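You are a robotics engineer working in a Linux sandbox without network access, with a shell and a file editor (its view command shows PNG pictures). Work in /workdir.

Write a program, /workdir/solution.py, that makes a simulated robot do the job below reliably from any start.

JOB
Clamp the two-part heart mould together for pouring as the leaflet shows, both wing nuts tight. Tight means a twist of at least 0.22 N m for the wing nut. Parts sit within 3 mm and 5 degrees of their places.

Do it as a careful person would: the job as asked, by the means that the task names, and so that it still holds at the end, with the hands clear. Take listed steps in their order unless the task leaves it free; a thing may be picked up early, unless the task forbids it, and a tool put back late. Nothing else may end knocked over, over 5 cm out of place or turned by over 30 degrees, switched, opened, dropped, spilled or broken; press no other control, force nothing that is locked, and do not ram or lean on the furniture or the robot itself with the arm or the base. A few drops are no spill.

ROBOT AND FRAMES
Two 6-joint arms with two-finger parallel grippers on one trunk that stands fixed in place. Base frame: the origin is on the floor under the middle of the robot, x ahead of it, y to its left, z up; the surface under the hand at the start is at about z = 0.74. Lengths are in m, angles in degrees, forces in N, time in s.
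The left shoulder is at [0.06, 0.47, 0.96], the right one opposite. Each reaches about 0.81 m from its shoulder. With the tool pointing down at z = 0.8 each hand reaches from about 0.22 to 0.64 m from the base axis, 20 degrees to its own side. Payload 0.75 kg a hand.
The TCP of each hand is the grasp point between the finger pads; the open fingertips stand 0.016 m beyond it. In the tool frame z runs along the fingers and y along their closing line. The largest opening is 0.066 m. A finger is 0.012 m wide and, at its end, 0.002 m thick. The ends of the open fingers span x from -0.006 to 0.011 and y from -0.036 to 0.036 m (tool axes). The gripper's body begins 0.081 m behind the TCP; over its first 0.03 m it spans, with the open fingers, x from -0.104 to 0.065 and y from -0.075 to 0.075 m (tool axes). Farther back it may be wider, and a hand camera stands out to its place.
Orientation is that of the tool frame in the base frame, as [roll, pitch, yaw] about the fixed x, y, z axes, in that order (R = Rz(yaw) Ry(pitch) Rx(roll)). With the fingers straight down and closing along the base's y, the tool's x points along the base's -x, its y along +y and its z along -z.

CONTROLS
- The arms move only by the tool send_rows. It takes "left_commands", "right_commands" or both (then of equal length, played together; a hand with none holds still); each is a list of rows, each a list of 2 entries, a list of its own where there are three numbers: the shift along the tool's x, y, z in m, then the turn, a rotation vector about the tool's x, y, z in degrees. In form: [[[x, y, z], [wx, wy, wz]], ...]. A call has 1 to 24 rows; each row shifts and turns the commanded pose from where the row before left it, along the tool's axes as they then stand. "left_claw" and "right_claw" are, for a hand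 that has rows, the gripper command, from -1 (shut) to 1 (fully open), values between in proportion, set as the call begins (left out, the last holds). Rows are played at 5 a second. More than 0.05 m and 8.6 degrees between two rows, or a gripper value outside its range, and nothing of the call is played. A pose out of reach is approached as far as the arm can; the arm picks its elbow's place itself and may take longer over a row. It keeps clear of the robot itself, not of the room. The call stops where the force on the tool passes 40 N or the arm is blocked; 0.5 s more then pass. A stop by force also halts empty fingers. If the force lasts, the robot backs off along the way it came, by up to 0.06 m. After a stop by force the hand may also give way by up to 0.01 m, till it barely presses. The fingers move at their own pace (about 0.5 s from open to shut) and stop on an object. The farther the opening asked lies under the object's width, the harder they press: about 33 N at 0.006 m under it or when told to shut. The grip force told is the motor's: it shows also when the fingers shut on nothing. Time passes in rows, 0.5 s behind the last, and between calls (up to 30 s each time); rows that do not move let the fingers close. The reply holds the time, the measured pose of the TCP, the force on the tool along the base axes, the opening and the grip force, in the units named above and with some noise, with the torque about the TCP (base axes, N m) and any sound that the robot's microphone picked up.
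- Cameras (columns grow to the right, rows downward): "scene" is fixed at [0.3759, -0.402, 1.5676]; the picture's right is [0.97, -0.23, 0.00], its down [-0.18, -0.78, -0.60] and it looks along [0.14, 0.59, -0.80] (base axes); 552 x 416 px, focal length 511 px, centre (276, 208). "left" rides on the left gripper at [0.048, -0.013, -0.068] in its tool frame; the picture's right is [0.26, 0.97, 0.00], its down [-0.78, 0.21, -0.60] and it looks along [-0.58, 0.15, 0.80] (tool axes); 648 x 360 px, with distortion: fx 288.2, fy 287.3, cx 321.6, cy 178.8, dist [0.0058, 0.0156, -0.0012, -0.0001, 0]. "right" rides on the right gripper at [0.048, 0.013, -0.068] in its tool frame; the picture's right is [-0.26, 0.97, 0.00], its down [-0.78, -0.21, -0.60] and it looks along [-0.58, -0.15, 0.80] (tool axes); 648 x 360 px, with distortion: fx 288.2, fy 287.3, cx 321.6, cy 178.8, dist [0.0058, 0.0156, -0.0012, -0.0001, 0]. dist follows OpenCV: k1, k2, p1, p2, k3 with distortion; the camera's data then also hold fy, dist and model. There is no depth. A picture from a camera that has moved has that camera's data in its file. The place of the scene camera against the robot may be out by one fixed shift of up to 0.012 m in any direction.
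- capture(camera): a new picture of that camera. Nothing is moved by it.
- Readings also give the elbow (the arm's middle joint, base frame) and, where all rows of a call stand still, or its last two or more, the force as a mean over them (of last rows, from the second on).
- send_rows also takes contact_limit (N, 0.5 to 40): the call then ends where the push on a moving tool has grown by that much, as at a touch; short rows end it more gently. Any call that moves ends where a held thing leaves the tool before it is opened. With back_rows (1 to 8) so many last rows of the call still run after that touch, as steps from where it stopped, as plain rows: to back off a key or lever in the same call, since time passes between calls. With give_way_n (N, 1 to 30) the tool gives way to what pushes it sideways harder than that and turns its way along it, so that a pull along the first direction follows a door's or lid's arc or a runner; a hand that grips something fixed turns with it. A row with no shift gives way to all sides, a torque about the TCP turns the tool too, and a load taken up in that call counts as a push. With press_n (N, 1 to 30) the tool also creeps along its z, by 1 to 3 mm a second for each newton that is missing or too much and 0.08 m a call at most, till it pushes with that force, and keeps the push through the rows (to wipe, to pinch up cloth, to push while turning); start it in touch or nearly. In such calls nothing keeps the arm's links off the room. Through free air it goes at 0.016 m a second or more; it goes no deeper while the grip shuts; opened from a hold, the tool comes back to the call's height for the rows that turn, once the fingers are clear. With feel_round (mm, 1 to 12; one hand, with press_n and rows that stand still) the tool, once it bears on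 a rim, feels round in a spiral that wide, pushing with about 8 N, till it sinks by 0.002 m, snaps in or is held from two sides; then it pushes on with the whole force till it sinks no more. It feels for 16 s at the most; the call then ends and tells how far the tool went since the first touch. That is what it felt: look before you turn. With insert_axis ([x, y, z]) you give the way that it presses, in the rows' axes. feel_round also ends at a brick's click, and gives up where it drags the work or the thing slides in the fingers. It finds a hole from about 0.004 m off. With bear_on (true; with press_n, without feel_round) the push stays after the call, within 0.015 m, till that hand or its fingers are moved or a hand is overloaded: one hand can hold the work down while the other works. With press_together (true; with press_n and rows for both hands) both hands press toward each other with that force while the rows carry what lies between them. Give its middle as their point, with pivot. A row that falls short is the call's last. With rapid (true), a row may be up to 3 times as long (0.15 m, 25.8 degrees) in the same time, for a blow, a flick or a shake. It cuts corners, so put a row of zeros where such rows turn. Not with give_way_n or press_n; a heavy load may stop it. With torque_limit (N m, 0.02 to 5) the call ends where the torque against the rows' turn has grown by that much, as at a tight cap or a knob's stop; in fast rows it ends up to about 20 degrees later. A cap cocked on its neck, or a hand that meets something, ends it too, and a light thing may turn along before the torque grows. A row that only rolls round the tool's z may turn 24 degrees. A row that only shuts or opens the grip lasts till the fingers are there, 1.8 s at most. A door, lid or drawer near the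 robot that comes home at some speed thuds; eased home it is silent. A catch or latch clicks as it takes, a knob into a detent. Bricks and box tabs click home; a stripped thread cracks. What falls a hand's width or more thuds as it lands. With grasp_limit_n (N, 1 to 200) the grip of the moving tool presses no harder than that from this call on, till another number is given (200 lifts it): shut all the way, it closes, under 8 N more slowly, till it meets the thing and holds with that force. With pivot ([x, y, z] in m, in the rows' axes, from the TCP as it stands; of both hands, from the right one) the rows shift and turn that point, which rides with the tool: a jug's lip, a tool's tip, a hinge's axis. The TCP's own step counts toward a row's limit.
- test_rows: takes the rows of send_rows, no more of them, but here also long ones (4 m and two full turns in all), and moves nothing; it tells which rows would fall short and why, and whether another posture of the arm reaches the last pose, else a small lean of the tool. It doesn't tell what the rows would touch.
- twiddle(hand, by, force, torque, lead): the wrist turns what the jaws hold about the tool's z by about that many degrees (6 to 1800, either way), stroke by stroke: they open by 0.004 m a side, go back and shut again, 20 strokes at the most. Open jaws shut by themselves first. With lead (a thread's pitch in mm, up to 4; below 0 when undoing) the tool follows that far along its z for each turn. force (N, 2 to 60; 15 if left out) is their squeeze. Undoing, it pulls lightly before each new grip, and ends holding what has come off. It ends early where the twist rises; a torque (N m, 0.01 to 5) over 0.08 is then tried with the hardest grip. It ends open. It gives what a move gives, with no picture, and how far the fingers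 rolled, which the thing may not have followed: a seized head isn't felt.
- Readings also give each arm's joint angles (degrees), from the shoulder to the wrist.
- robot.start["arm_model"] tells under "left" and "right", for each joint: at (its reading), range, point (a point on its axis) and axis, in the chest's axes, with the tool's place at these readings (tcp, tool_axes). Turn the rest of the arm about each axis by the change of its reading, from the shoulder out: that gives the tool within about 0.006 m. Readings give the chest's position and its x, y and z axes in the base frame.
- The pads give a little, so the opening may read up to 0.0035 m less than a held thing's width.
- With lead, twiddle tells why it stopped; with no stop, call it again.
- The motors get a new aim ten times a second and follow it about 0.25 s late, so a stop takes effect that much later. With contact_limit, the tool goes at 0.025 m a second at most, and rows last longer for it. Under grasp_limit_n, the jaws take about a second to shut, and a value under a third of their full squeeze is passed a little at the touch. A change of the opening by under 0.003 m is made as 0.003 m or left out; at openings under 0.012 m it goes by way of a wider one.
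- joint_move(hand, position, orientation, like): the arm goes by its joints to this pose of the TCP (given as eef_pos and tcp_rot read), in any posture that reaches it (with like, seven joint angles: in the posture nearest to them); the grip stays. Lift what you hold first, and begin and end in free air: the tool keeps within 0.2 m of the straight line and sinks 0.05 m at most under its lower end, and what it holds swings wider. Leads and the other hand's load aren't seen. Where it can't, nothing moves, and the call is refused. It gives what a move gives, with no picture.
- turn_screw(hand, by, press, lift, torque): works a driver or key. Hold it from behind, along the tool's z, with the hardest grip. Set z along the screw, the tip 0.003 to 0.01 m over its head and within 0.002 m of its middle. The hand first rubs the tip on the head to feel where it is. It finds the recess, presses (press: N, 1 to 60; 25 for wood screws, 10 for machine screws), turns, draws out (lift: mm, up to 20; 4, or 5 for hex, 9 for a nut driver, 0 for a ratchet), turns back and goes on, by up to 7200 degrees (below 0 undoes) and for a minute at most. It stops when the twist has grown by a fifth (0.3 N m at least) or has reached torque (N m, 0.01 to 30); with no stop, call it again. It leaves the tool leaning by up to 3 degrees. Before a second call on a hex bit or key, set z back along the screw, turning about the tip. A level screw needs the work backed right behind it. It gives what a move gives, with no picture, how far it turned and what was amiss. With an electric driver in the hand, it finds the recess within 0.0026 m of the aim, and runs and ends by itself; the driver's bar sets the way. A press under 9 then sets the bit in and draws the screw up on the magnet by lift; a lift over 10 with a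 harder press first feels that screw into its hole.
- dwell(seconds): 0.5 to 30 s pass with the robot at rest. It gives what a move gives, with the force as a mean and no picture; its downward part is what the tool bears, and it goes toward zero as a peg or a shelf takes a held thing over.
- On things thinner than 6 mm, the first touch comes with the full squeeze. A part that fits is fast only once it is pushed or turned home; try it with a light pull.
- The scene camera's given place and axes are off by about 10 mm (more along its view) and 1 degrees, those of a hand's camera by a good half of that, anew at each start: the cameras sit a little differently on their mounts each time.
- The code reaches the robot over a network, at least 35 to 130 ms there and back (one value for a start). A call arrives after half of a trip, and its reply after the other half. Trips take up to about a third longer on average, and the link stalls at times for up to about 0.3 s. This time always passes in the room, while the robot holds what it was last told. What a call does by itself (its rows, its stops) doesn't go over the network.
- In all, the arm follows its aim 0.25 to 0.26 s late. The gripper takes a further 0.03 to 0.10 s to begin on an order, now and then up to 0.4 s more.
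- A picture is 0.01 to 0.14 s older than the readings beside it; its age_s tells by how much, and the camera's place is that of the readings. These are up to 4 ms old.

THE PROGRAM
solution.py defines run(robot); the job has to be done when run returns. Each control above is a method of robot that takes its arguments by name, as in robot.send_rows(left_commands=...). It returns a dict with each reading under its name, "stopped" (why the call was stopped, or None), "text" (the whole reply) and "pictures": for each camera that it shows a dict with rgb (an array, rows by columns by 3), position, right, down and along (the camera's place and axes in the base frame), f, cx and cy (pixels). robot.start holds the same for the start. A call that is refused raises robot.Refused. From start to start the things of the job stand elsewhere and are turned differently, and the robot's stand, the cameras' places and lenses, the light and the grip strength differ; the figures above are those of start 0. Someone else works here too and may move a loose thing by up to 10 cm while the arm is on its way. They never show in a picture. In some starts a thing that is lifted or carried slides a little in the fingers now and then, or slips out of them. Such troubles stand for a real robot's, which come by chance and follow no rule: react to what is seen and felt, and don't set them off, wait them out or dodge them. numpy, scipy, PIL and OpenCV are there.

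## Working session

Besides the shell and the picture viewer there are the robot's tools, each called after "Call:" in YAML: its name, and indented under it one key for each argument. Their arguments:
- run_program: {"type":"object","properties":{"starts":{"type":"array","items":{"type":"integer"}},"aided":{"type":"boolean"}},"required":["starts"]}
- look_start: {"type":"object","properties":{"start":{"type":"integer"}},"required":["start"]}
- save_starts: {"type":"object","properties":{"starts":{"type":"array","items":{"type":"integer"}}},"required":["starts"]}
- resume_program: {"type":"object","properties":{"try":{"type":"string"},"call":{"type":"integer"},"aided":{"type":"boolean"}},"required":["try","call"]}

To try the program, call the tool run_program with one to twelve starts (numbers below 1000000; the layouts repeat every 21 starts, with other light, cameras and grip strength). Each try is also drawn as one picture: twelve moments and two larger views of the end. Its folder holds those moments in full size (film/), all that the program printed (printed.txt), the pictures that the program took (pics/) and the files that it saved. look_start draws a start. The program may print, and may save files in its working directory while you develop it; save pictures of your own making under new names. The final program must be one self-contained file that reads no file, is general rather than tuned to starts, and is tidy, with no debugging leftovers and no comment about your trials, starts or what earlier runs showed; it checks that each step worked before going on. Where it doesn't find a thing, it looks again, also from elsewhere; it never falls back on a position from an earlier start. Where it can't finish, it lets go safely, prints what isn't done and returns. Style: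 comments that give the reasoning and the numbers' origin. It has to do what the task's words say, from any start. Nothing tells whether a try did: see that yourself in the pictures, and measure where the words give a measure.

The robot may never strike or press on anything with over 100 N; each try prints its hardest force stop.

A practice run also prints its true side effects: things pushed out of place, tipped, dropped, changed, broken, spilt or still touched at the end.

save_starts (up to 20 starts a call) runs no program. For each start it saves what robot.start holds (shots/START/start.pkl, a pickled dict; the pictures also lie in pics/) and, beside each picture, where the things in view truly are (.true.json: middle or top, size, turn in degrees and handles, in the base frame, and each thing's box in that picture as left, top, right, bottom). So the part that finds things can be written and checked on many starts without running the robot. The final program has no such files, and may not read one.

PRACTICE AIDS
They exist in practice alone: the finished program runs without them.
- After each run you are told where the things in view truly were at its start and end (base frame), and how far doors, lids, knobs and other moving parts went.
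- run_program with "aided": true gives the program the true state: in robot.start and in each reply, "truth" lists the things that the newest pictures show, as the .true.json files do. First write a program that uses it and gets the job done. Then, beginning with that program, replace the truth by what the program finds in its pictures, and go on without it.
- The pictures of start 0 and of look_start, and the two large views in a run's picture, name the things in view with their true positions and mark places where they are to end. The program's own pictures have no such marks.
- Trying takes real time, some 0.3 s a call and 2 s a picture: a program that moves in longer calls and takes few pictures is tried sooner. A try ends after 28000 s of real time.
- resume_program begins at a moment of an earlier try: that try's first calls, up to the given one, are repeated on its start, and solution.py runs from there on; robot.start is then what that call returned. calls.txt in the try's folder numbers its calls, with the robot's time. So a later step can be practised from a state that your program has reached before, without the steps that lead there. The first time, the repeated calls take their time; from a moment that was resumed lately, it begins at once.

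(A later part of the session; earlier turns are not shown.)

```bash
cd /workdir/dev; for s in 231 232; do echo == $s; grep -n -B14 -A6 "40 N" ../runs/048_start$s/out.txt | cut -c1-220; done
```

```text
== 231
133- 213 travel 1 0.012
134- 216   see l base:0.95/21[ 4.4 -1.7 -0.  -0.2  0.2] nut 1^:0.71/135[ 4.7 -2.  -0.9  0.9 -0.3]
135- 218   advance [(0.3, -0.0, 11.5), (0.1, 0.5, 0.2)]
136- 220   advance [(-0.5, 0.7, 3.8), (-0.5, 0.2, -0.1)]
137- 226   see l base:0.95/36[ 4.7 -2.3 -0.  -0.2  0.2] nut 1:0.93/115[ 5.1 -1.8  0.4 -0.1 -0.2]
138- 226 route nut 1 left 8.1
139- 226 travel 1 0.012
140- 229   see l base:0.92/94[ 4.7 -2.3 -0.  -0.2  0.2] nut 1:0.93/97[ 5.1 -1.7  0.3 -0.1 -0.2]
141- 229 travel 1 0.012
142- 232   see l base:0.96/21[ 4.7 -2.3 -0.  -0.2  0.2] nut 1:0.93/124[ 5.1 -1.8  0.3  0.  -0.2]
143- 233   advance [(-0.4, -0.2, -0.1)]
144- 233   align [0.3]
145- 238   advance [(2.9, 2.8, 8.7), (0.7, 0.7, 2.7), (0.8, 0.2, 1.3), (0.9, 0.3, 1.3), (1.1, 0.2, 1.2)]
146- 238   align [0.8]
147: 239   TEXT ['stops so far: 1, the hardest at 40 N']
148: 239 STOP stopped in row 1 (left hand): the force on the tool passed its limit at 40 N (the readings are from after the stop); the commanded pose is now the measured one
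149: 239 TROUBLE stopped in row 1 (left hand): the force on the tool passed its limit at 40 N (the readings are from after the stop); the commanded pose is now the measured one
150: 240   TEXT ['stops so far: 1, the hardest at 40 N']
151: 241   TEXT ['stops so far: 1, the hardest at 40 N']
152: 242   TEXT ['stops so far: 1, the hardest at 40 N']
153: 243   TEXT ['stops so far: 1, the hardest at 40 N']
154- 243 travel 1 0.012
155: 244   TEXT ['stops so far: 1, the hardest at 40 N']
156: 245   TEXT ['stops so far: 1, the hardest at 40 N']
157: 246   TEXT ['stops so far: 1, the hardest at 40 N']
158- 247   see l nut 1!:0.00/90
159- 247 travel 1 0.012
160: 248   TEXT ['stops so far: 1, the hardest at 40 N']
161: 249   TEXT ['stops so far: 1, the hardest at 40 N']
162- 250   see l base:0.94/27[ 4.7 -2.3 -0.  -0.2  0.2] nut 1!:0.01/88
163- 250 travel 1 0.012
164: 251   TEXT ['stops so far: 1, the hardest at 40 N']
165: 252   TEXT ['stops so far: 1, the hardest at 40 N']
166- 253   see l nut 1!:0.01/89
167- 253 TROUBLE nut 1 is not where it was
168: 254   TEXT ['stops so far: 1, the hardest at 40 N']
169: 255   TEXT ['stops so far: 1, the hardest at 40 N']
170: 256   TEXT ['stops so far: 1, the hardest at 40 N']
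171- 256 travel 1 0.012
172: 257   TEXT ['stops so far: 1, the hardest at 40 N']
173: 258   TEXT ['stops so far: 1, the hardest at 40 N']
174- 259   see l base:0.96/217[ 4.8 -2.3 -0.  -0.2  0.2]
175- 259 travel 1 0.012
176: 260   TEXT ['stops so far: 1, the hardest at 40 N']
177: 261   TEXT ['stops so far: 1, the hardest at 40 N']
178- 262   found nut 1 0.79 [0.36 0.3  0.74]
179- 262   see l base:0.96/71[ 4.8 -2.3 -0.  -0.2  0.2] pink:0.99/148 blue:0.97/93 funnel!:0.82/12 nut 1:0.91/32[ 5.1 -1.8  0.5 -0.3  0. ]
180- 262 route nut 1 left 1.3 False 15.0
181: 263   TEXT ['stops so far: 1, the hardest at 40 N']
182- 263 travel 1 0.012
183: 264   TEXT ['stops so far: 1, the hardest at 40 N']
184: 265   TEXT ['stops so far: 1, the hardest at 40 N']
185- 266   see l base:0.99/104[ 4.8 -2.3 -0.  -0.2  0.2] nut 1:0.89/70[ 4.9 -2.   0.5  0.4  0. ]
186- 266 travel 1 0.012
187: 267   TEXT ['stops so far: 1, the hardest at 40 N']
188: 268   TEXT ['stops so far: 1, the hardest at 40 N']
189- 269   see l base:0.99/27[ 4.8 -2.3 -0.  -0.2  0.2] nut 1!:0.00/88
190- 269 TROUBLE nut 1 does not show
191: 270   TEXT ['stops so far: 1, the hardest at 40 N']
192: 271   TEXT ['stops so far: 1, the hardest at 40 N']
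193: 272   TEXT ['stops so far: 1, the hardest at 40 N']
194- 272 travel 1 0.012
195: 273   TEXT ['stops so far: 1, the hardest at 40 N']
196: 274   TEXT ['stops so far: 1, the hardest at 40 N']
197: 275   TEXT ['stops so far: 1, the hardest at 40 N']
198- 276   found nut 1 0.75 [0.41 0.24 0.74]
199- 276   see l base!:0.92/13 nut 1:0.87/62[ 4.8 -1.5  0.5 -0.1  0. ]
200- 276 travel 1 0.012
201: 277   TEXT ['stops so far: 1, the hardest at 40 N']
202: 278   TEXT ['stops so far: 1, the hardest at 40 N']
203- 279   see l base:0.96/217[ 4.8 -2.4 -0.1 -0.2  0.2]
204- 279 route nut 1 left 1.5 False 15.0
205: 280   TEXT ['stops so far: 1, the hardest at 40 N']
206- 280 travel 1 0.012
207: 281   TEXT ['stops so far: 1, the hardest at 40 N']
208: 282   TEXT ['stops so far: 1, the hardest at 40 N']
209- 283   see l nut 1:0.84/70[ 5.  -1.8  0.5 -0.1  0. ]
210- 283 travel 1 0.012
211: 284   TEXT ['stops so far: 1, the hardest at 40 N']
212: 285   TEXT ['stops so far: 1, the hardest at 40 N']
213- 286   see l nut 1:0.80/88[ 5.  -1.8  0.5 -0.   0. ]
214: 287   TEXT ['stops so far: 1, the hardest at 40 N']
215- 287   advance [(0.2, 0.1, 0.3)]
216- 287   align [0.2]
217: 288   TEXT ['stops so far: 1, the hardest at 40 N']
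218: 289   TEXT ['stops so far: 1, the hardest at 40 N']
219: 290   TEXT ['stops so far: 1, the hardest at 40 N']
220- 290   advance [(1.5, -3.1, 10.2), (1.2, -0.5, 4.7), (0.2, 0.0, -0.8)]
221- 290   align [0.4]
222: 291   TEXT ['stops so far: 1, the hardest at 40 N']
223- 291 width 0.0374
224: 292   TEXT ['stops so far: 1, the hardest at 40 N']
225: 293   TEXT ['stops so far: 1, the hardest at 40 N']
226: 294   TEXT ['stops so far: 1, the hardest at 40 N']
227- 295   see l nut 1^:0.77/98[ 5.4 -2.2 -0.2 -0.3  0.8]
228- 295 travel 1 0.012
229: 296   TEXT ['stops so far: 1, the hardest at 40 N']
230: 297   TEXT ['stops so far: 1, the hardest at 40 N']
231- 298   see l nut 1^:0.78/96[ 4.7 -1.7  0.  -0.3  0.8]
232: 299   TEXT ['stops so far: 1, the hardest at 40 N']
233: 300   TEXT ['stops so far: 1, the hardest at 40 N']
234- 300   advance [(-0.2, 0.3, 11.8), (0.3, 0.3, -0.1)]
235: 301   TEXT ['stops so far: 1, the hardest at 40 N']
236: 302   TEXT ['stops so far: 1, the hardest at 40 N']
237- 302   advance [(-0.1, 0.7, 3.1), (-0.0, -0.0, 0.2)]
238: 303   TEXT ['stops so far: 1, the hardest at 40 N']
239: 304   TEXT ['stops so far: 1, the hardest at 40 N']
240: 305   TEXT ['stops so far: 1, the hardest at 40 N']
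241: 306   TEXT ['stops so far: 1, the hardest at 40 N']
242: 307   TEXT ['stops so far: 1, the hardest at 40 N']
243- 308   see l nut 1:0.86/76[ 5.4 -1.8  0.5 -0.1  0. ]
244- 308 travel 2 0.012
245: 309   TEXT ['stops so far: 1, the hardest at 40 N']
246: 310   TEXT ['stops so far: 1, the hardest at 40 N']
247: 311   TEXT ['stops so far: 1, the hardest at 40 N']
248: 312   TEXT ['stops so far: 1, the hardest at 40 N']
249- 313   see l base:0.91/89[ 4.7 -2.4 -0.1 -0.2  0.2] nut 1:0.91/55[ 5.3 -1.7  0.5 -0.1  0. ]
250- 313 route nut 1 left 1.5 False 15.0
251: 314   TEXT ['stops so far: 1, the hardest at 40 N']
252- 314 travel 2 0.012
253: 315   TEXT ['stops so far: 1, the hardest at 40 N']
254: 316   TEXT ['stops so far: 1, the hardest at 40 N']
255: 317   TEXT ['stops so far: 1, the hardest at 40 N']
256- 318   see l nut 1:0.85/71[ 5.3 -1.8  0.5 -0.1  0. ]
257- 318 travel 1 0.012
258: 319   TEXT ['stops so far: 1, the hardest at 40 N']
259: 320   TEXT ['stops so far: 1, the hardest at 40 N']
260- 321   see l nut 1:0.81/88[ 5.3 -1.8  0.5 -0.1  0.1]
261: 322   TEXT ['stops so far: 1, the hardest at 40 N']
262- 322   advance [(0.3, -0.3, -0.0)]
263- 322   align [0.4]
264: 323   TEXT ['stops so far: 1, the hardest at 40 N']
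265: 324   TEXT ['stops so far: 1, the hardest at 40 N']
266: 325   TEXT ['stops so far: 1, the hardest at 40 N']
267- 325   advance [(1.1, -2.9, 9.4), (0.8, -0.3, 3.5), (0.4, 0.1, 0.1)]
268- 325   align [0.4]
269: 326   TEXT ['stops so far: 1, the hardest at 40 N']
270- 326 width 0.0374
271: 327   TEXT ['stops so far: 1, the hardest at 40 N']
272: 328   TEXT ['stops so far: 1, the hardest at 40 N']
273: 329   TEXT ['stops so far: 1, the hardest at 40 N']
274- 330   see l nut 1^:0.77/98[ 5.3 -2.5  0.1 -0.3  0.4]
275- 330 travel 1 0.012
276: 331   TEXT ['stops so far: 1, the hardest at 40 N']
277: 332   TEXT ['stops so far: 1, the hardest at 40 N']
278- 333   see l nut 1^:0.77/98[ 5.1 -2.1  0.2 -0.8  0.5]
279: 334   TEXT ['stops so far: 1, the hardest at 40 N']
280: 335   TEXT ['stops so far: 1, the hardest at 40 N']
281- 335   advance [(-0.1, 0.9, 10.6), (-0.3, -0.3, -0.1)]
282: 336   TEXT ['stops so far: 1, the hardest at 40 N']
283: 337   TEXT ['stops so far: 1, the hardest at 40 N']
284- 337   advance [(-0.7, 0.2, 3.5), (-1.0, 0.6, 0.0)]
285: 338   TEXT ['stops so far: 1, the hardest at 40 N']
286: 339   TEXT ['stops so far: 1, the hardest at 40 N']
287: 340   TEXT ['stops so far: 1, the hardest at 40 N']
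288: 341   TEXT ['stops so far: 1, the hardest at 40 N']
289: 342   TEXT ['stops so far: 1, the hardest at 40 N']
290- 343   see l nut 1:0.86/76[ 4.8 -2.2  0.6 -0.3  0.1]
291- 343 travel 2 0.012
292: 344   TEXT ['stops so far: 1, the hardest at 40 N']
293: 345   TEXT ['stops so far: 1, the hardest at 40 N']
294: 346   TEXT ['stops so far: 1, the hardest at 40 N']
295: 347   TEXT ['stops so far: 1, the hardest at 40 N']
296- 348   see l base:0.92/87[ 4.7 -2.5 -0.1 -0.2  0.2] nut 1:0.89/54[ 4.7 -2.   0.5 -0.3  0.1]
297- 348 route nut 1 left 20.5 False 50.0
298: 349   TEXT ['stops so far: 1, the hardest at 40 N']
299- 349 travel 1 0.012
300: 350   TEXT ['stops so far: 1, the hardest at 40 N']
301: 351   TEXT ['stops so far: 1, the hardest at 40 N']
302- 352   see l base:0.82/211[ 4.7 -2.5 -0.1 -0.2  0.2] nut 1:0.63/72[ 4.7 -2.   0.5 -0.2  0.1]
303- 352 travel 1 0.012
304: 353   TEXT ['stops so far: 1, the hardest at 40 N']
305: 354   TEXT ['stops so far: 1, the hardest at 40 N']
306- 355   see l base:0.86/136[ 4.7 -2.5 -0.1 -0.1  0.2] nut 1:0.74/89[ 4.6 -2.   0.5 -0.2  0.1]
307: 356   TEXT ['stops so far: 1, the hardest at 40 N']
308- 356   advance [(-0.3, 0.0, 0.0)]
309- 356   align [0.3]
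310: 357   TEXT ['stops so far: 1, the hardest at 40 N']
311: 358   TEXT ['stops so far: 1, the hardest at 40 N']
312: 359   TEXT ['stops so far: 1, the hardest at 40 N']
313- 359   advance [(-3.1, 7.0, 7.0), (-1.9, 3.1, 2.2), (-0.7, 0.1, -0.0)]
314- 359   align [0.6]
315: 360   TEXT ['stops so far: 1, the hardest at 40 N']
316- 360 width 0.0374
317: 361   TEXT ['stops so far: 1, the hardest at 40 N']
318: 362   TEXT ['stops so far: 1, the hardest at 40 N']
319: 363   TEXT ['stops so far: 1, the hardest at 40 N']
320- 364   upset nut 1
321- 364   see l base:0.91/87[ 4.7 -2.4 -0.1 -0.1  0.2] nut 1^:0.60/133[ 5.1 -1.5  1.   2.6 10.4]
322- 364 travel 1 0.012
323: 365   TEXT ['stops so far: 1, the hardest at 40 N']
324: 366   TEXT ['stops so far: 1, the hardest at 40 N']
325- 367   see l base:0.90/87[ 4.7 -2.4 -0.1 -0.1  0.2] nut 1^:0.59/133[ 4.9 -1.5  0.1  3.1 10.3]
326: 368   TEXT ['stops so far: 1, the hardest at 40 N']
327: 369   TEXT ['stops so far: 1, the hardest at 40 N']
328- 369   advance [(-0.6, -0.9, 12.6), (-0.7, -1.0, 0.5)]
329: 370   TEXT ['stops so far: 1, the hardest at 40 N']
330: 371   TEXT ['stops so far: 1, the hardest at 40 N']
331- 371   advance [(-0.5, -1.1, 4.4), (0.1, -0.2, 0.0)]
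332: 372   TEXT ['stops so far: 1, the hardest at 40 N']
333: 373   TEXT ['stops so far: 1, the hardest at 40 N']
334: 374   TEXT ['stops so far: 1, the hardest at 40 N']
335: 375   TEXT ['stops so far: 1, the hardest at 40 N']
336: 376   TEXT ['stops so far: 1, the hardest at 40 N']
337- 377   see l base:0.90/182[ 4.6 -2.5 -0.1 -0.1  0.2] nut 1:0.66/78[ 5.  -2.2  0.4  1.3  0.1]
338- 377 travel 1 0.012
339: 378   TEXT ['stops so far: 1, the hardest at 40 N']
340: 379   TEXT ['stops so far: 1, the hardest at 40 N']
341: 380   TEXT ['stops so far: 1, the hardest at 40 N']
342- 381   see l base:0.92/94[ 4.6 -2.5 -0.1 -0.1  0.2] nut 1:0.90/56[ 5.1 -2.   0.4 -0.1  0.1]
343- 381 route nut 1 left 21.5 False 50.0
344: 382   TEXT ['stops so far: 1, the hardest at 40 N']
345- 382 travel 1 0.012
346: 383   TEXT ['stops so far: 1, the hardest at 40 N']
347: 384   TEXT ['stops so far: 1, the hardest at 40 N']
348- 385   see l base:0.83/211[ 4.6 -2.5 -0.1 -0.1  0.2] nut 1:0.71/69[ 5.  -2.   0.4 -0.   0.1]
349- 385 travel 1 0.012
350: 386   TEXT ['stops so far: 1, the hardest at 40 N']
351: 387   TEXT ['stops so far: 1, the hardest at 40 N']
352- 388   see l base:0.88/142[ 4.6 -2.5 -0.1 -0.1  0.2] nut 1:0.75/88[ 5.1 -2.   0.5  0.1  0.1]
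353: 389   TEXT ['stops so far: 1, the hardest at 40 N']
354- 389   advance [(-0.8, 0.1, -0.3)]
355- 389   align [0.8]
356: 390   TEXT ['stops so far: 1, the hardest at 40 N']
357: 391   TEXT ['stops so far: 1, the hardest at 40 N']
358: 392   TEXT ['stops so far: 1, the hardest at 40 N']
359- 392   advance [(-3.1, 7.0, 6.5), (-1.9, 2.5, 2.5), (-0.2, 0.2, -0.2)]
360- 392   align [0.4]
361: 393   TEXT ['stops so far: 1, the hardest at 40 N']
362- 393 width 0.0374
363: 394   TEXT ['stops so far: 1, the hardest at 40 N']
364: 395   TEXT ['stops so far: 1, the hardest at 40 N']
365: 396   TEXT ['stops so far: 1, the hardest at 40 N']
366- 397   see l base:0.90/88[ 4.6 -2.4 -0.1 -0.1  0.2] nut 1^:0.56/131[ 5.7 -2.6  0.7  0.7 11.7]
367- 397 travel 1 0.012
368: 398   TEXT ['stops so far: 1, the hardest at 40 N']
369: 399   TEXT ['stops so far: 1, the hardest at 40 N']
370- 400   see l base:0.82/106[ 4.6 -2.4 -0.1 -0.1  0.2] nut 1^:0.54/132[ 5.  -3.3  0.4  1.1 11.3]
371: 401   TEXT ['stops so far: 1, the hardest at 40 N']
372: 402   TEXT ['stops so far: 1, the hardest at 40 N']
373- 402   advance [(-0.8, -0.3, 13.2), (-0.7, -1.1, 0.2)]
374: 403   TEXT ['stops so far: 1, the hardest at 40 N']
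375: 404   TEXT ['stops so far: 1, the hardest at 40 N']
376- 404   advance [(-0.1, 0.4, 2.9), (-0.3, -0.1, 0.6)]
377: 405   TEXT ['stops so far: 1, the hardest at 40 N']
378: 406   TEXT ['stops so far: 1, the hardest at 40 N']
379: 407   TEXT ['stops so far: 1, the hardest at 40 N']
380: 408   TEXT ['stops so far: 1, the hardest at 40 N']
381: 409   TEXT ['stops so far: 1, the hardest at 40 N']
382- 410   see l base:0.90/186[ 4.6 -2.4 -0.1 -0.1  0.2] nut 1:0.69/78[ 4.8 -2.5  0.5  2.8  0.2]
383- 410 travel 1 0.012
384: 411   TEXT ['stops so far: 1, the hardest at 40 N']
385: 412   TEXT ['stops so far: 1, the hardest at 40 N']
386: 413   TEXT ['stops so far: 1, the hardest at 40 N']
387- 414   see l base:0.91/93[ 4.6 -2.4 -0.1 -0.1  0.2] nut 1:0.91/56[ 4.9 -2.3  0.5  0.9  0.2]
388- 414 route nut 1 left 21.5 False 50.0
389: 415   TEXT ['stops so far: 1, the hardest at 40 N']
390- 415 travel 1 0.012
391: 416   TEXT ['stops so far: 1, the hardest at 40 N']
392: 417   TEXT ['stops so far: 1, the hardest at 40 N']
393- 418   see l base:0.85/210[ 4.6 -2.4 -0.2 -0.1  0.2] nut 1:0.71/70[ 4.8 -2.3  0.4  0.9  0.2]
394- 418 travel 1 0.012
395: 419   TEXT ['stops so far: 1, the hardest at 40 N']
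396: 420   TEXT ['stops so far: 1, the hardest at 40 N']
397- 421   see l base:0.85/142[ 4.6 -2.4 -0.1 -0.1  0.2] nut 1:0.77/86[ 4.9 -2.3  0.4  1.   0.2]
398: 422   TEXT ['stops so far: 1, the hardest at 40 N']
399- 422   advance [(-1.1, -0.2, -0.3)]
400- 422   align [1.2]
401: 423   TEXT ['stops so far: 1, the hardest at 40 N']
402: 424   TEXT ['stops so far: 1, the hardest at 40 N']
403: 425   TEXT ['stops so far: 1, the hardest at 40 N']
404- 425   advance [(-2.7, 6.9, 6.1), (-1.9, 1.9, 2.0), (-0.7, 0.1, -0.3)]
405- 425   align [0.7]
< truncated lines 275-608 >
...T ['stops so far: 1, the hardest at 40 N']
357: 283   TEXT ['stops so far: 1, the hardest at 40 N']
358- 284   see l base:0.91/169[ 1.4 -2.8  0.2 -0.2  0.1] nut 1:0.86/31[-0.5 -3.3 -0.6 -1.  -1. ]
359- 284 route nut 1 right 13.9 False 120.0
360- 284 travel 1 0.012
361: 285   TEXT ['stops so far: 1, the hardest at 40 N']
362: 286   TEXT ['stops so far: 1, the hardest at 40 N']
363- 286 travel 1 0.012
364: 287   TEXT ['stops so far: 1, the hardest at 40 N']
365: 288   TEXT ['stops so far: 1, the hardest at 40 N']
366- 289   see r base:0.62/112[ 1.4 -2.9  0.2 -0.2  0.1] nut 1:0.91/91[-0.6 -3.1 -0.5 -1.  -1. ]
367- 289 travel 1 0.012
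368: 290   TEXT ['stops so far: 1, the hardest at 40 N']
369: 291   TEXT ['stops so far: 1, the hardest at 40 N']
370- 292   see r base:0.56/65[ 1.4 -2.9  0.2 -0.2  0.1] nut 1:0.89/118[-0.7 -3.1 -0.4 -1.1 -1. ]
371: 293   TEXT ['stops so far: 1, the hardest at 40 N']
372- 293   advance [(0.8, 0.1, -0.2)]
373- 293   align [0.8]
374: 294   TEXT ['stops so far: 1, the hardest at 40 N']
375: 295   TEXT ['stops so far: 1, the hardest at 40 N']
376: 296   TEXT ['stops so far: 1, the hardest at 40 N']
377- 296   advance [(1.4, 1.0, 9.3), (-0.9, -0.4, 1.6), (-0.8, -0.4, -0.5)]
378- 296   align [0.9]
379: 297   TEXT ['stops so far: 1, the hardest at 40 N']
380- 297 width 0.0373
381: 298   TEXT ['stops so far: 1, the hardest at 40 N']
382: 299   TEXT ['stops so far: 1, the hardest at 40 N']
383: 300   TEXT ['stops so far: 1, the hardest at 40 N']
384- 301   see r base!:0.41/74 nut 1^:0.73/110[-0.8 -3.2 -0.9 -2.  -2.2]
385- 301 travel 1 0.012
386: 302   TEXT ['stops so far: 1, the hardest at 40 N']
387: 303   TEXT ['stops so far: 1, the hardest at 40 N']
388- 304   see r nut 1^:0.87/114[ 0.2 -4.  -0.9 -0.8 -1.7]
389: 305   TEXT ['stops so far: 1, the hardest at 40 N']
390: 306   TEXT ['stops so far: 1, the hardest at 40 N']
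391- 306   advance [(-0.8, 0.3, 12.0), (-0.1, 0.4, 0.1)]
392: 307   TEXT ['stops so far: 1, the hardest at 40 N']
393: 308   TEXT ['stops so far: 1, the hardest at 40 N']
394: 309   TEXT ['stops so far: 1, the hardest at 40 N']
395- 309   advance [(0.0, 0.2, 4.1), (0.6, 0.3, 2.7), (0.7, 0.4, 2.7)]
396: 310   TEXT ['stops so far: 1, the hardest at 40 N']
397: 311   TEXT ['stops so far: 1, the hardest at 40 N']
398: 312   TEXT ['stops so far: 1, the hardest at 40 N']
399: 313   TEXT ['stops so far: 1, the hardest at 40 N']
400: 314   TEXT ['stops so far: 1, the hardest at 40 N']
401- 315   see r nut 1:0.91/95[ 0.  -2.7  0.4 -0.4 -0.1]
402- 315 route nut 1 right 7.1
403: 316   TEXT ['stops so far: 1, the hardest at 40 N']
404- 316 travel 1 0.012
405: 317   TEXT ['stops so far: 1, the hardest at 40 N']
406: 318   TEXT ['stops so far: 1, the hardest at 40 N']
407- 319   see r nut 1:0.95/87[ 0.  -2.6  0.4 -0.4 -0.1]
408- 319 travel 1 0.012
409: 320   TEXT ['stops so far: 1, the hardest at 40 N']
410: 321   TEXT ['stops so far: 1, the hardest at 40 N']
411- 322   see r nut 1:0.93/111[ 0.  -2.6  0.4 -0.4 -0. ]
412: 323   TEXT ['stops so far: 1, the hardest at 40 N']
413- 323   advance [(0.9, 1.4, 0.2)]
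414: 324   TEXT ['stops so far: 1, the hardest at 40 N']
415- 324   align [1.7, 0.6]
416: 325   TEXT ['stops so far: 1, the hardest at 40 N']
417: 326   TEXT ['stops so far: 1, the hardest at 40 N']
418: 327   TEXT ['stops so far: 1, the hardest at 40 N']
419: 328   TEXT ['stops so far: 1, the hardest at 40 N']
420: 329   TEXT ['stops so far: 1, the hardest at 40 N']
421- 329   advance [(-4.7, 0.7, 8.1), (-1.7, 0.3, 2.5), (-1.5, 0.7, 1.0), (-1.4, 0.7, 0.9), (-1.6, 0.7, 0.8)]
422: 330   TEXT ['stops so far: 1, the hardest at 40 N']
423- 330   align [1.2, 0.9]
424: 331   TEXT ['stops so far: 1, the hardest at 40 N']
425- 331 TRIAL 3 65.0 -18 0.0376 corner 0.9 [  5.2  -19.83  16.58] [ 2.67 18.48 10.98]
426- 331 width 0.0376
427: 332   TEXT ['stops so far: 1, the hardest at 40 N']
428: 333   TEXT ['stops so far: 1, the hardest at 40 N']
429: 334   TEXT ['stops so far: 1, the hardest at 40 N']
430- 335   see r nut 1^:0.93/100[ 0.1 -2.6  0.6 -1.4  1.6]
431- 335 RESULT 3 ok 0.0376
432- 335 travel 1 0.012
433: 336   TEXT ['stops so far: 1, the hardest at 40 N']
434: 337   TEXT ['stops so far: 1, the hardest at 40 N']
435- 338   see r nut 1^:0.88/100[ 0.3 -2.4  1.2 -0.8  1.1]
436: 339   TEXT ['stops so far: 1, the hardest at 40 N']
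437: 340   TEXT ['stops so far: 1, the hardest at 40 N']
438- 340   advance [(-0.7, -0.2, 11.4), (-0.6, -0.4, -0.8)]
439: 341   TEXT ['stops so far: 1, the hardest at 40 N']
440: 342   TEXT ['stops so far: 1, the hardest at 40 N']
441: 343   TEXT ['stops so far: 1, the hardest at 40 N']
442- 343   advance [(-0.3, -0.0, 3.0), (0.2, 0.5, 1.4), (0.2, 0.5, 1.4)]
443: 344   TEXT ['stops so far: 1, the hardest at 40 N']
444: 345   TEXT ['stops so far: 1, the hardest at 40 N']
445: 346   TEXT ['stops so far: 1, the hardest at 40 N']
446: 347   TEXT ['stops so far: 1, the hardest at 40 N']
447: 348   TEXT ['stops so far: 1, the hardest at 40 N']
448- 349   found nut 1 0.78 [ 0.37 -0.18  0.75]
449- 349   see r nut 1:0.90/99[-0.4 -4.3 -0.6 -1.4 -1. ]
450- 349 travel 2 0.012
451: 350   TEXT ['stops so far: 1, the hardest at 40 N']
452: 351   TEXT ['stops so far: 1, the hardest at 40 N']
453: 352   TEXT ['stops so far: 1, the hardest at 40 N']
454: 353   TEXT ['stops so far: 1, the hardest at 40 N']
455- 354   see r nut 1:0.90/90[ 0.1 -3.9 -0.6 -0.7 -1. ]
456- 354 route nut 1 right 13.2 False 115.0
457: 355   TEXT ['stops so far: 1, the hardest at 40 N']
458- 355 travel 1 0.012
459: 356   TEXT ['stops so far: 1, the hardest at 40 N']
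460: 357   TEXT ['stops so far: 1, the hardest at 40 N']
461- 358   see r base:0.98/154[ 1.7 -2.6  0.2 -0.2  0. ] nut 1:0.89/90[ 0.1 -3.8 -0.6 -0.5 -1. ]
462- 358 travel 1 0.012
463: 359   TEXT ['stops so far: 1, the hardest at 40 N']
464: 360   TEXT ['stops so far: 1, the hardest at 40 N']
465- 361   see r base:0.77/127[ 1.7 -2.6  0.2 -0.2  0. ] nut 1:0.92/107[ 0.1 -3.8 -0.5 -0.4 -1. ]
466: 362   TEXT ['stops so far: 1, the hardest at 40 N']
467- 362   advance [(0.4, 0.6, -0.4)]
468- 362   align [0.8]
469: 363   TEXT ['stops so far: 1, the hardest at 40 N']
470: 364   TEXT ['stops so far: 1, the hardest at 40 N']
471: 365   TEXT ['stops so far: 1, the hardest at 40 N']
472- 365   advance [(0.3, 1.1, 9.0), (0.6, -0.3, 3.2), (0.1, -0.2, -0.3)]
473- 365   align [0.3]
474: 366   TEXT ['stops so far: 1, the hardest at 40 N']
475- 366 width 0.0376
476: 367   TEXT ['stops so far: 1, the hardest at 40 N']
477: 368   TEXT ['stops so far: 1, the hardest at 40 N']
478: 369   TEXT ['stops so far: 1, the hardest at 40 N']
479- 370   see r base:0.68/134[ 1.7 -2.6  0.2 -0.2  0. ] nut 1^:0.84/88[ 0.4 -3.8  0.2 -0.8 -2.5]
480- 370 travel 1 0.012
481: 371   TEXT ['stops so far: 1, the hardest at 40 N']
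482: 372   TEXT ['stops so far: 1, the hardest at 40 N']
483- 373   see r nut 1^:0.77/109[-0.8 -2.5  0.5 -0.4 -0.4]
484: 374   TEXT ['stops so far: 1, the hardest at 40 N']
485: 375   TEXT ['stops so far: 1, the hardest at 40 N']
486- 375   advance [(-0.7, -0.6, 9.9), (-0.4, -0.6, -0.4)]
487: 376   TEXT ['stops so far: 1, the hardest at 40 N']
488: 377   TEXT ['stops so far: 1, the hardest at 40 N']
489- 377   advance [(-0.4, -0.2, 2.7), (0.4, 0.4, 2.2)]
490: 378   TEXT ['stops so far: 1, the hardest at 40 N']
491: 379   TEXT ['stops so far: 1, the hardest at 40 N']
492: 380   TEXT ['stops so far: 1, the hardest at 40 N']
493: 381   TEXT ['stops so far: 1, the hardest at 40 N']
494: 382   TEXT ['stops so far: 1, the hardest at 40 N']
495- 383   see r nut 1!:0.24/103
496- 383 travel 1 0.012
497: 384   TEXT ['stops so far: 1, the hardest at 40 N']
498: 385   TEXT ['stops so far: 1, the hardest at 40 N']
499: 386   TEXT ['stops so far: 1, the hardest at 40 N']
500- 387   found nut 1 0.84 [ 0.37 -0.18  0.75]
501- 387   see r base:0.96/31[ 1.7 -2.6  0.1 -0.2  0. ] bar:0.53/95 block:0.99/197 pin 1:0.90/32 pin 2:0.88/31 nut 1:0.96/46[-0.1 -3.1 -0.6 -0.2 -1. ]
502- 387 route nut 1 right 13.2 False 115.0
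503: 388   TEXT ['stops so far: 1, the hardest at 40 N']
504- 388 travel 1 0.012
505: 389   TEXT ['stops so far: 1, the hardest at 40 N']
506: 390   TEXT ['stops so far: 1, the hardest at 40 N']
507- 391   see r nut 1:0.91/86[-0.1 -3.  -0.6 -0.5 -1. ]
508- 391 travel 1 0.012
509: 392   TEXT ['stops so far: 1, the hardest at 40 N']
510: 393   TEXT ['stops so far: 1, the hardest at 40 N']
511- 394   see r nut 1:0.91/109[-0.1 -3.  -0.6 -0.4 -1. ]
512: 395   TEXT ['stops so far: 1, the hardest at 40 N']
513- 395   advance [(0.5, 0.2, -0.7)]
514- 395   align [0.6]
515: 396   TEXT ['stops so far: 1, the hardest at 40 N']
516: 397   TEXT ['stops so far: 1, the hardest at 40 N']
517: 398   TEXT ['stops so far: 1, the hardest at 40 N']
518- 398   advance [(0.8, 0.4, 9.5), (0.5, 0.4, 3.0), (0.3, 0.3, 0.1)]
519- 398   align [0.5]
520: 399   TEXT ['stops so far: 1, the hardest at 40 N']
521- 399 width 0.0376
522: 400   TEXT ['stops so far: 1, the hardest at 40 N']
523: 401   TEXT ['stops so far: 1, the hardest at 40 N']
524: 402   TEXT ['stops so far: 1, the hardest at 40 N']
525- 403   see r pin 1!:0.00/45 nut 1^:0.81/88[-0.3 -3.  -0.2 -1.2 -2.1]
526- 403 travel 1 0.012
527: 404   TEXT ['stops so far: 1, the hardest at 40 N']
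528: 405   TEXT ['stops so far: 1, the hardest at 40 N']
529- 406   see r nut 1^:0.78/106[-0.2 -2.1  0.7 -0.8  0. ]
530: 407   TEXT ['stops so far: 1, the hardest at 40 N']
531: 408   TEXT ['stops so far: 1, the hardest at 40 N']
532- 408   advance [(1.1, 0.4, 12.8), (0.5, 0.0, -0.0)]
533: 409   TEXT ['stops so far: 1, the hardest at 40 N']
534: 410   TEXT ['stops so far: 1, the hardest at 40 N']
535: 411   TEXT ['stops so far: 1, the hardest at 40 N']
536- 411   advance [(0.3, -0.4, 4.0), (0.4, -0.4, 2.3), (0.4, -0.3, 2.2)]
537: 412   TEXT ['stops so far: 1, the hardest at 40 N']
538: 413   TEXT ['stops so far: 1, the hardest at 40 N']
539: 414   TEXT ['stops so far: 1, the hardest at 40 N']
540: 415   TEXT ['stops so far: 1, the hardest at 40 N']
541: 416   TEXT ['stops so far: 1, the hardest at 40 N']
542- 417   see r nut 1:0.93/109[-0.1 -2.7  0.3 -0.6  0.1]
543- 417 route nut 1 right 7.0
544- 417 travel 1 0.012
545: 418   TEXT ['stops so far: 1, the hardest at 40 N']
546: 419   TEXT ['stops so far: 1, the hardest at 40 N']
547- 420   see r base:0.92/94[ 1.6 -2.7  0.1 -0.2  0. ] nut 1:0.94/87[-0.1 -2.8  0.3 -0.7  0.1]
548- 420 travel 1 0.012
549: 421   TEXT ['stops so far: 1, the hardest at 40 N']
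550: 422   TEXT ['stops so far: 1, the hardest at 40 N']
551- 423   see r base:0.87/68[ 1.6 -2.6  0.1 -0.2  0. ] nut 1:0.94/110[-0.1 -2.8  0.3 -0.7  0.1]
552: 424   TEXT ['stops so far: 1, the hardest at 40 N']
553- 424   advance [(0.2, 0.5, 0.4)]
554- 424   align [0.6]
555: 425   TEXT ['stops so far: 1, the hardest at 40 N']
556: 426   TEXT ['stops so far: 1, the hardest at 40 N']
557: 427   TEXT ['stops so far: 1, the hardest at 40 N']
558- 427   advance [(4.4, -1.4, 9.3), (2.1, -0.3, 3.8), (0.9, 0.2, 0.4)]
559- 427   align [0.8]
560: 428   TEXT ['stops so far: 1, the hardest at 40 N']
561: 429   TEXT ['stops so far: 1, the hardest at 40 N']
562- 429 TRIAL 4 65.0 -18 0.0129 corner 0.3 [  5.56 -17.81  15.82] [ 0.3  18.97  4.63]
563- 429 width 0.0129
564: 430   TEXT ['stops so far: 1, the hardest at 40 N']
565: 431   TEXT ['stops so far: 1, the hardest at 40 N']
566: 432   TEXT ['stops so far: 1, the hardest at 40 N']
567: 433   TEXT ['stops so far: 1, the hardest at 40 N']
568- 433 RESULT 4 missed
569- 433 TROUBLE missed nut 1
570: 434   TEXT ['stops so far: 1, the hardest at 40 N']
571: 435   TEXT ['stops so far: 1, the hardest at 40 N']
572: 436   TEXT ['stops so far: 1, the hardest at 40 N']
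573- 436 travel 1 0.012
574: 437   TEXT ['stops so far: 1, the hardest at 40 N']
575: 438   TEXT ['stops so far: 1, the hardest at 40 N']
576: 439   TEXT ['stops so far: 1, the hardest at 40 N']
577- 440   see r nut 1!:0.11/99
578- 440 travel 1 0.012
579: 441   TEXT ['stops so far: 1, the hardest at 40 N']
580: 442   TEXT ['stops so far: 1, the hardest at 40 N']
581- 443   found nut 1 0.8 [ 0.36 -0.15  0.75]
582- 443   see r nut 1:0.92/93[ 0.3 -3.5 -0.6 -1.1 -0.9]
583- 443 travel 1 0.012
584: 444   TEXT ['stops so far: 1, the hardest at 40 N']
585- 444 travel 1 0.012
586: 445   TEXT ['stops so far: 1, the hardest at 40 N']
587: 446   TEXT ['stops so far: 1, the hardest at 40 N']
588- 447   see l base:0.89/169[ 1.6 -2.6  0.1 -0.2  0. ] nut 1:0.96/43[ 0.3 -3.7 -0.5 -0.9 -1.1]
589- 447 route nut 1 right 12.8 False 110.0
590- 447 travel 1 0.012
591: 448   TEXT ['stops so far: 1, the hardest at 40 N']
592: 449   TEXT ['stops so far: 1, the hardest at 40 N']
593- 449 travel 1 0.012
594: 450   TEXT ['stops so far: 1, the hardest at 40 N']
595: 451   TEXT ['stops so far: 1, the hardest at 40 N']
596- 452   see r base:0.96/131[ 1.6 -2.6  0.1 -0.3  0. ] nut 1:0.87/90[ 0.3 -3.8 -0.6 -0.8 -1. ]
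597- 452 travel 1 0.012
598: 453   TEXT ['stops so far: 1, the hardest at 40 N']
599: 454   TEXT ['stops so far: 1, the hardest at 40 N']
600- 455   see r base:0.68/127[ 1.6 -2.6  0.1 -0.3  0. ] nut 1:0.89/114[ 0.4 -3.7 -0.5 -0.8 -1. ]
601: 456   TEXT ['stops so far: 1, the hardest at 40 N']
602- 456   advance [(-0.4, 0.5, -0.3)]
603- 456   align [0.7]
604: 457   TEXT ['stops so far: 1, the hardest at 40 N']
605: 458   TEXT ['stops so far: 1, the hardest at 40 N']
606: 459   TEXT ['stops so far: 1, the hardest at 40 N']
607- 459   advance [(0.3, 2.3, 9.8), (0.0, 2.0, 4.2), (-0.4, 1.6, 0.3)]
608: 460   TEXT ['stops so far: 1, the hardest at 40 N']
609: 461   TEXT ['stops so far: 1, the hardest at 40 N']
610: 462   TEXT ['stops so far: 1, the hardest at 40 N']
611: 463   TEXT ['stops so far: 1, the hardest at 40 N']
612: 464   TEXT ['stops so far: 1, the hardest at 40 N']
613: 465   TEXT ['stops so far: 1, the hardest at 40 N']
614- 465   align [1.6, 1.5, 1.3, 1.2, 1.2, 1.2]
615: 466   TEXT ['stops so far: 1, the hardest at 40 N']
616- 466 width 0.0373
617: 467   TEXT ['stops so far: 1, the hardest at 40 N']
618: 468   TEXT ['stops so far: 1, the hardest at 40 N']
619: 469   TEXT ['stops so far: 1, the hardest at 40 N']
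620- 470   see r base:0.67/118[ 1.6 -2.6  0.1 -0.3  0. ] nut 1^:0.71/110[ 0.9 -2.2 -3.  -0.4  1.1]
621- 470 travel 1 0.012
622: 471   TEXT ['stops so far: 1, the hardest at 40 N']
623: 472   TEXT ['stops so far: 1, the hardest at 40 N']
624- 473   see r nut 1^:0.78/115[ 1.5 -3.7 -1.5 -1.4  0.3]
625: 474   TEXT ['stops so far: 1, the hardest at 40 N']
626: 475   TEXT ['stops so far: 1, the hardest at 40 N']
627- 475   advance [(-0.6, -1.3, 11.7), (1.1, 0.4, -0.3)]
628: 476   TEXT ['stops so far: 1, the hardest at 40 N']
629: 477   TEXT ['stops so far: 1, the hardest at 40 N']
630- 477   advance [(0.8, 1.0, 3.4), (0.2, 1.1, 0.0)]
631: 478   TEXT ['stops so far: 1, the hardest at 40 N']
632: 479   TEXT ['stops so far: 1, the hardest at 40 N']
633: 480   TEXT ['stops so far: 1, the hardest at 40 N']
634: 481   TEXT ['stops so far: 1, the hardest at 40 N']
635- 481 END t=583.6 real=1108
```

```bash
cd /workdir/dev; grep -v TEXT ../runs/048_start232/out.txt | grep -B8 -A1 "^ *[0-9]* STOP" | cut -c1-200; grep -n "TEXT" wrap.py; grep -h -B3 -A8 "TRIAL 3" ../runs/048_start2{30,36,41}/out.txt | grep -v -E "TEXT|travel" | cut -c1-170 | head -50
```

```text
  72 travel 1 0.012
  75   see r nut 1:0.91/108[-0.4 -2.1  0.3 -0.8  0.1]
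  76   advance [(1.3, 0.6, 0.3)]
  77   align [1.3, 0.3]
  80   advance [(4.1, -1.9, 8.1), (1.7, -0.7, 2.8), (0.5, 0.4, 0.1)]
  80   align [0.6]
  81 TRIAL 2 65.0 18 0.0135 corner 0.8 [ 6.14 19.01 15.96] [  0.97 -17.83   4.92]
  81 width 0.0135
  82 STOP stopped in row 1 (right hand): the force on the tool passed its limit at 40 N (the readings are from after the stop); the commanded pose is now the measured one
  82 TROUBLE stopped in row 1 (right hand): the force on the tool passed its limit at 40 N (the readings are from after the stop); the commanded pose is now the measured one
31:            if ex: note('  TEXT', ex)
 224   align [0.7]
 229   advance [(-3.5, 2.3, 8.6), (-2.3, 0.8, 2.8), (-1.3, 0.8, 0.7), (-0.9, 1.1, 0.5), (-0.4, 0.7, 0.6)]
 229   align [0.6]
 230 TRIAL 3 65.0 -19 0.0372 corner 0.7 [ 0.48 19.71 16.34] [  3.61 -18.51  10.43]
 230 width 0.0372
 234   see r nut 2^:0.81/129[ 1.  -5.1  0.6 -1.5  1. ]
 234 RESULT 3 ok 0.0372
 237   see r nut 2^:0.77/136[ 0.6 -5.  -0.2 -0.8  1.1]
 239   advance [(-0.7, 0.1, 11.9), (-1.3, -1.2, -0.1)]
 241   advance [(-0.5, -0.6, 3.9), (-0.7, 0.6, 0.7)]
 247   found nut 2 0.77 [ 0.46 -0.36  0.75]
--
  96   align [2.2, 1.2, 1.0]
 101   advance [(6.1, -0.3, 10.1), (2.7, -0.4, 5.2), (1.1, 0.3, 0.8), (0.7, 0.1, 0.8), (0.5, 0.1, 1.0)]
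 101   align [0.2]
 102 TRIAL 3 60.0 -19 0.0375 corner 1.1 [-0.32 19.35 16.45] [  2.73 -18.92  10.8 ]
 102 width 0.0375
 106   see r nut 2^:0.84/138[-2.2 -0.4  0.2  0.1  0.2]
 106 RESULT 3 ok 0.0375
 109   see r nut 2^:0.67/136[-3.3 -0.8  0.4 -0.6  0.4]
 111   advance [(0.1, -0.0, 12.2), (-0.8, -0.8, -0.4)]
 113   advance [(-0.0, -0.5, 3.5), (-0.0, -0.1, -0.1)]
 119   found nut 2 0.73 [ 0.37 -0.27  0.75]
--
 318   align [1.5, 1.0]
 323   advance [(4.5, 1.6, 7.7), (2.1, 0.3, 2.8), (0.8, 0.2, 1.0), (0.8, 0.2, 0.9), (0.8, 0.2, 1.0)]
 323   align [0.2]
 324 TRIAL 3 60.0 19 0.0375 corner 0.8 [  0.01 -19.5   16.31] [ 3.25 18.82 11.12]
 324 width 0.0375
 328   see r nut 2^:0.83/140[-5.7 -1.4  0.4  1.  -0.9]
 328 RESULT 3 ok 0.0375
 331   see r nut 2^:0.81/139[-5.6 -1.2  0.1  1.2  0.1]
 333   advance [(0.3, -0.1, 12.2), (-0.9, -0.7, -0.3)]
 336   advance [(-1.3, -0.9, 3.3), (-1.0, -0.7, 1.7), (-0.8, -0.7, 1.4)]
 342   upset nut 2
```

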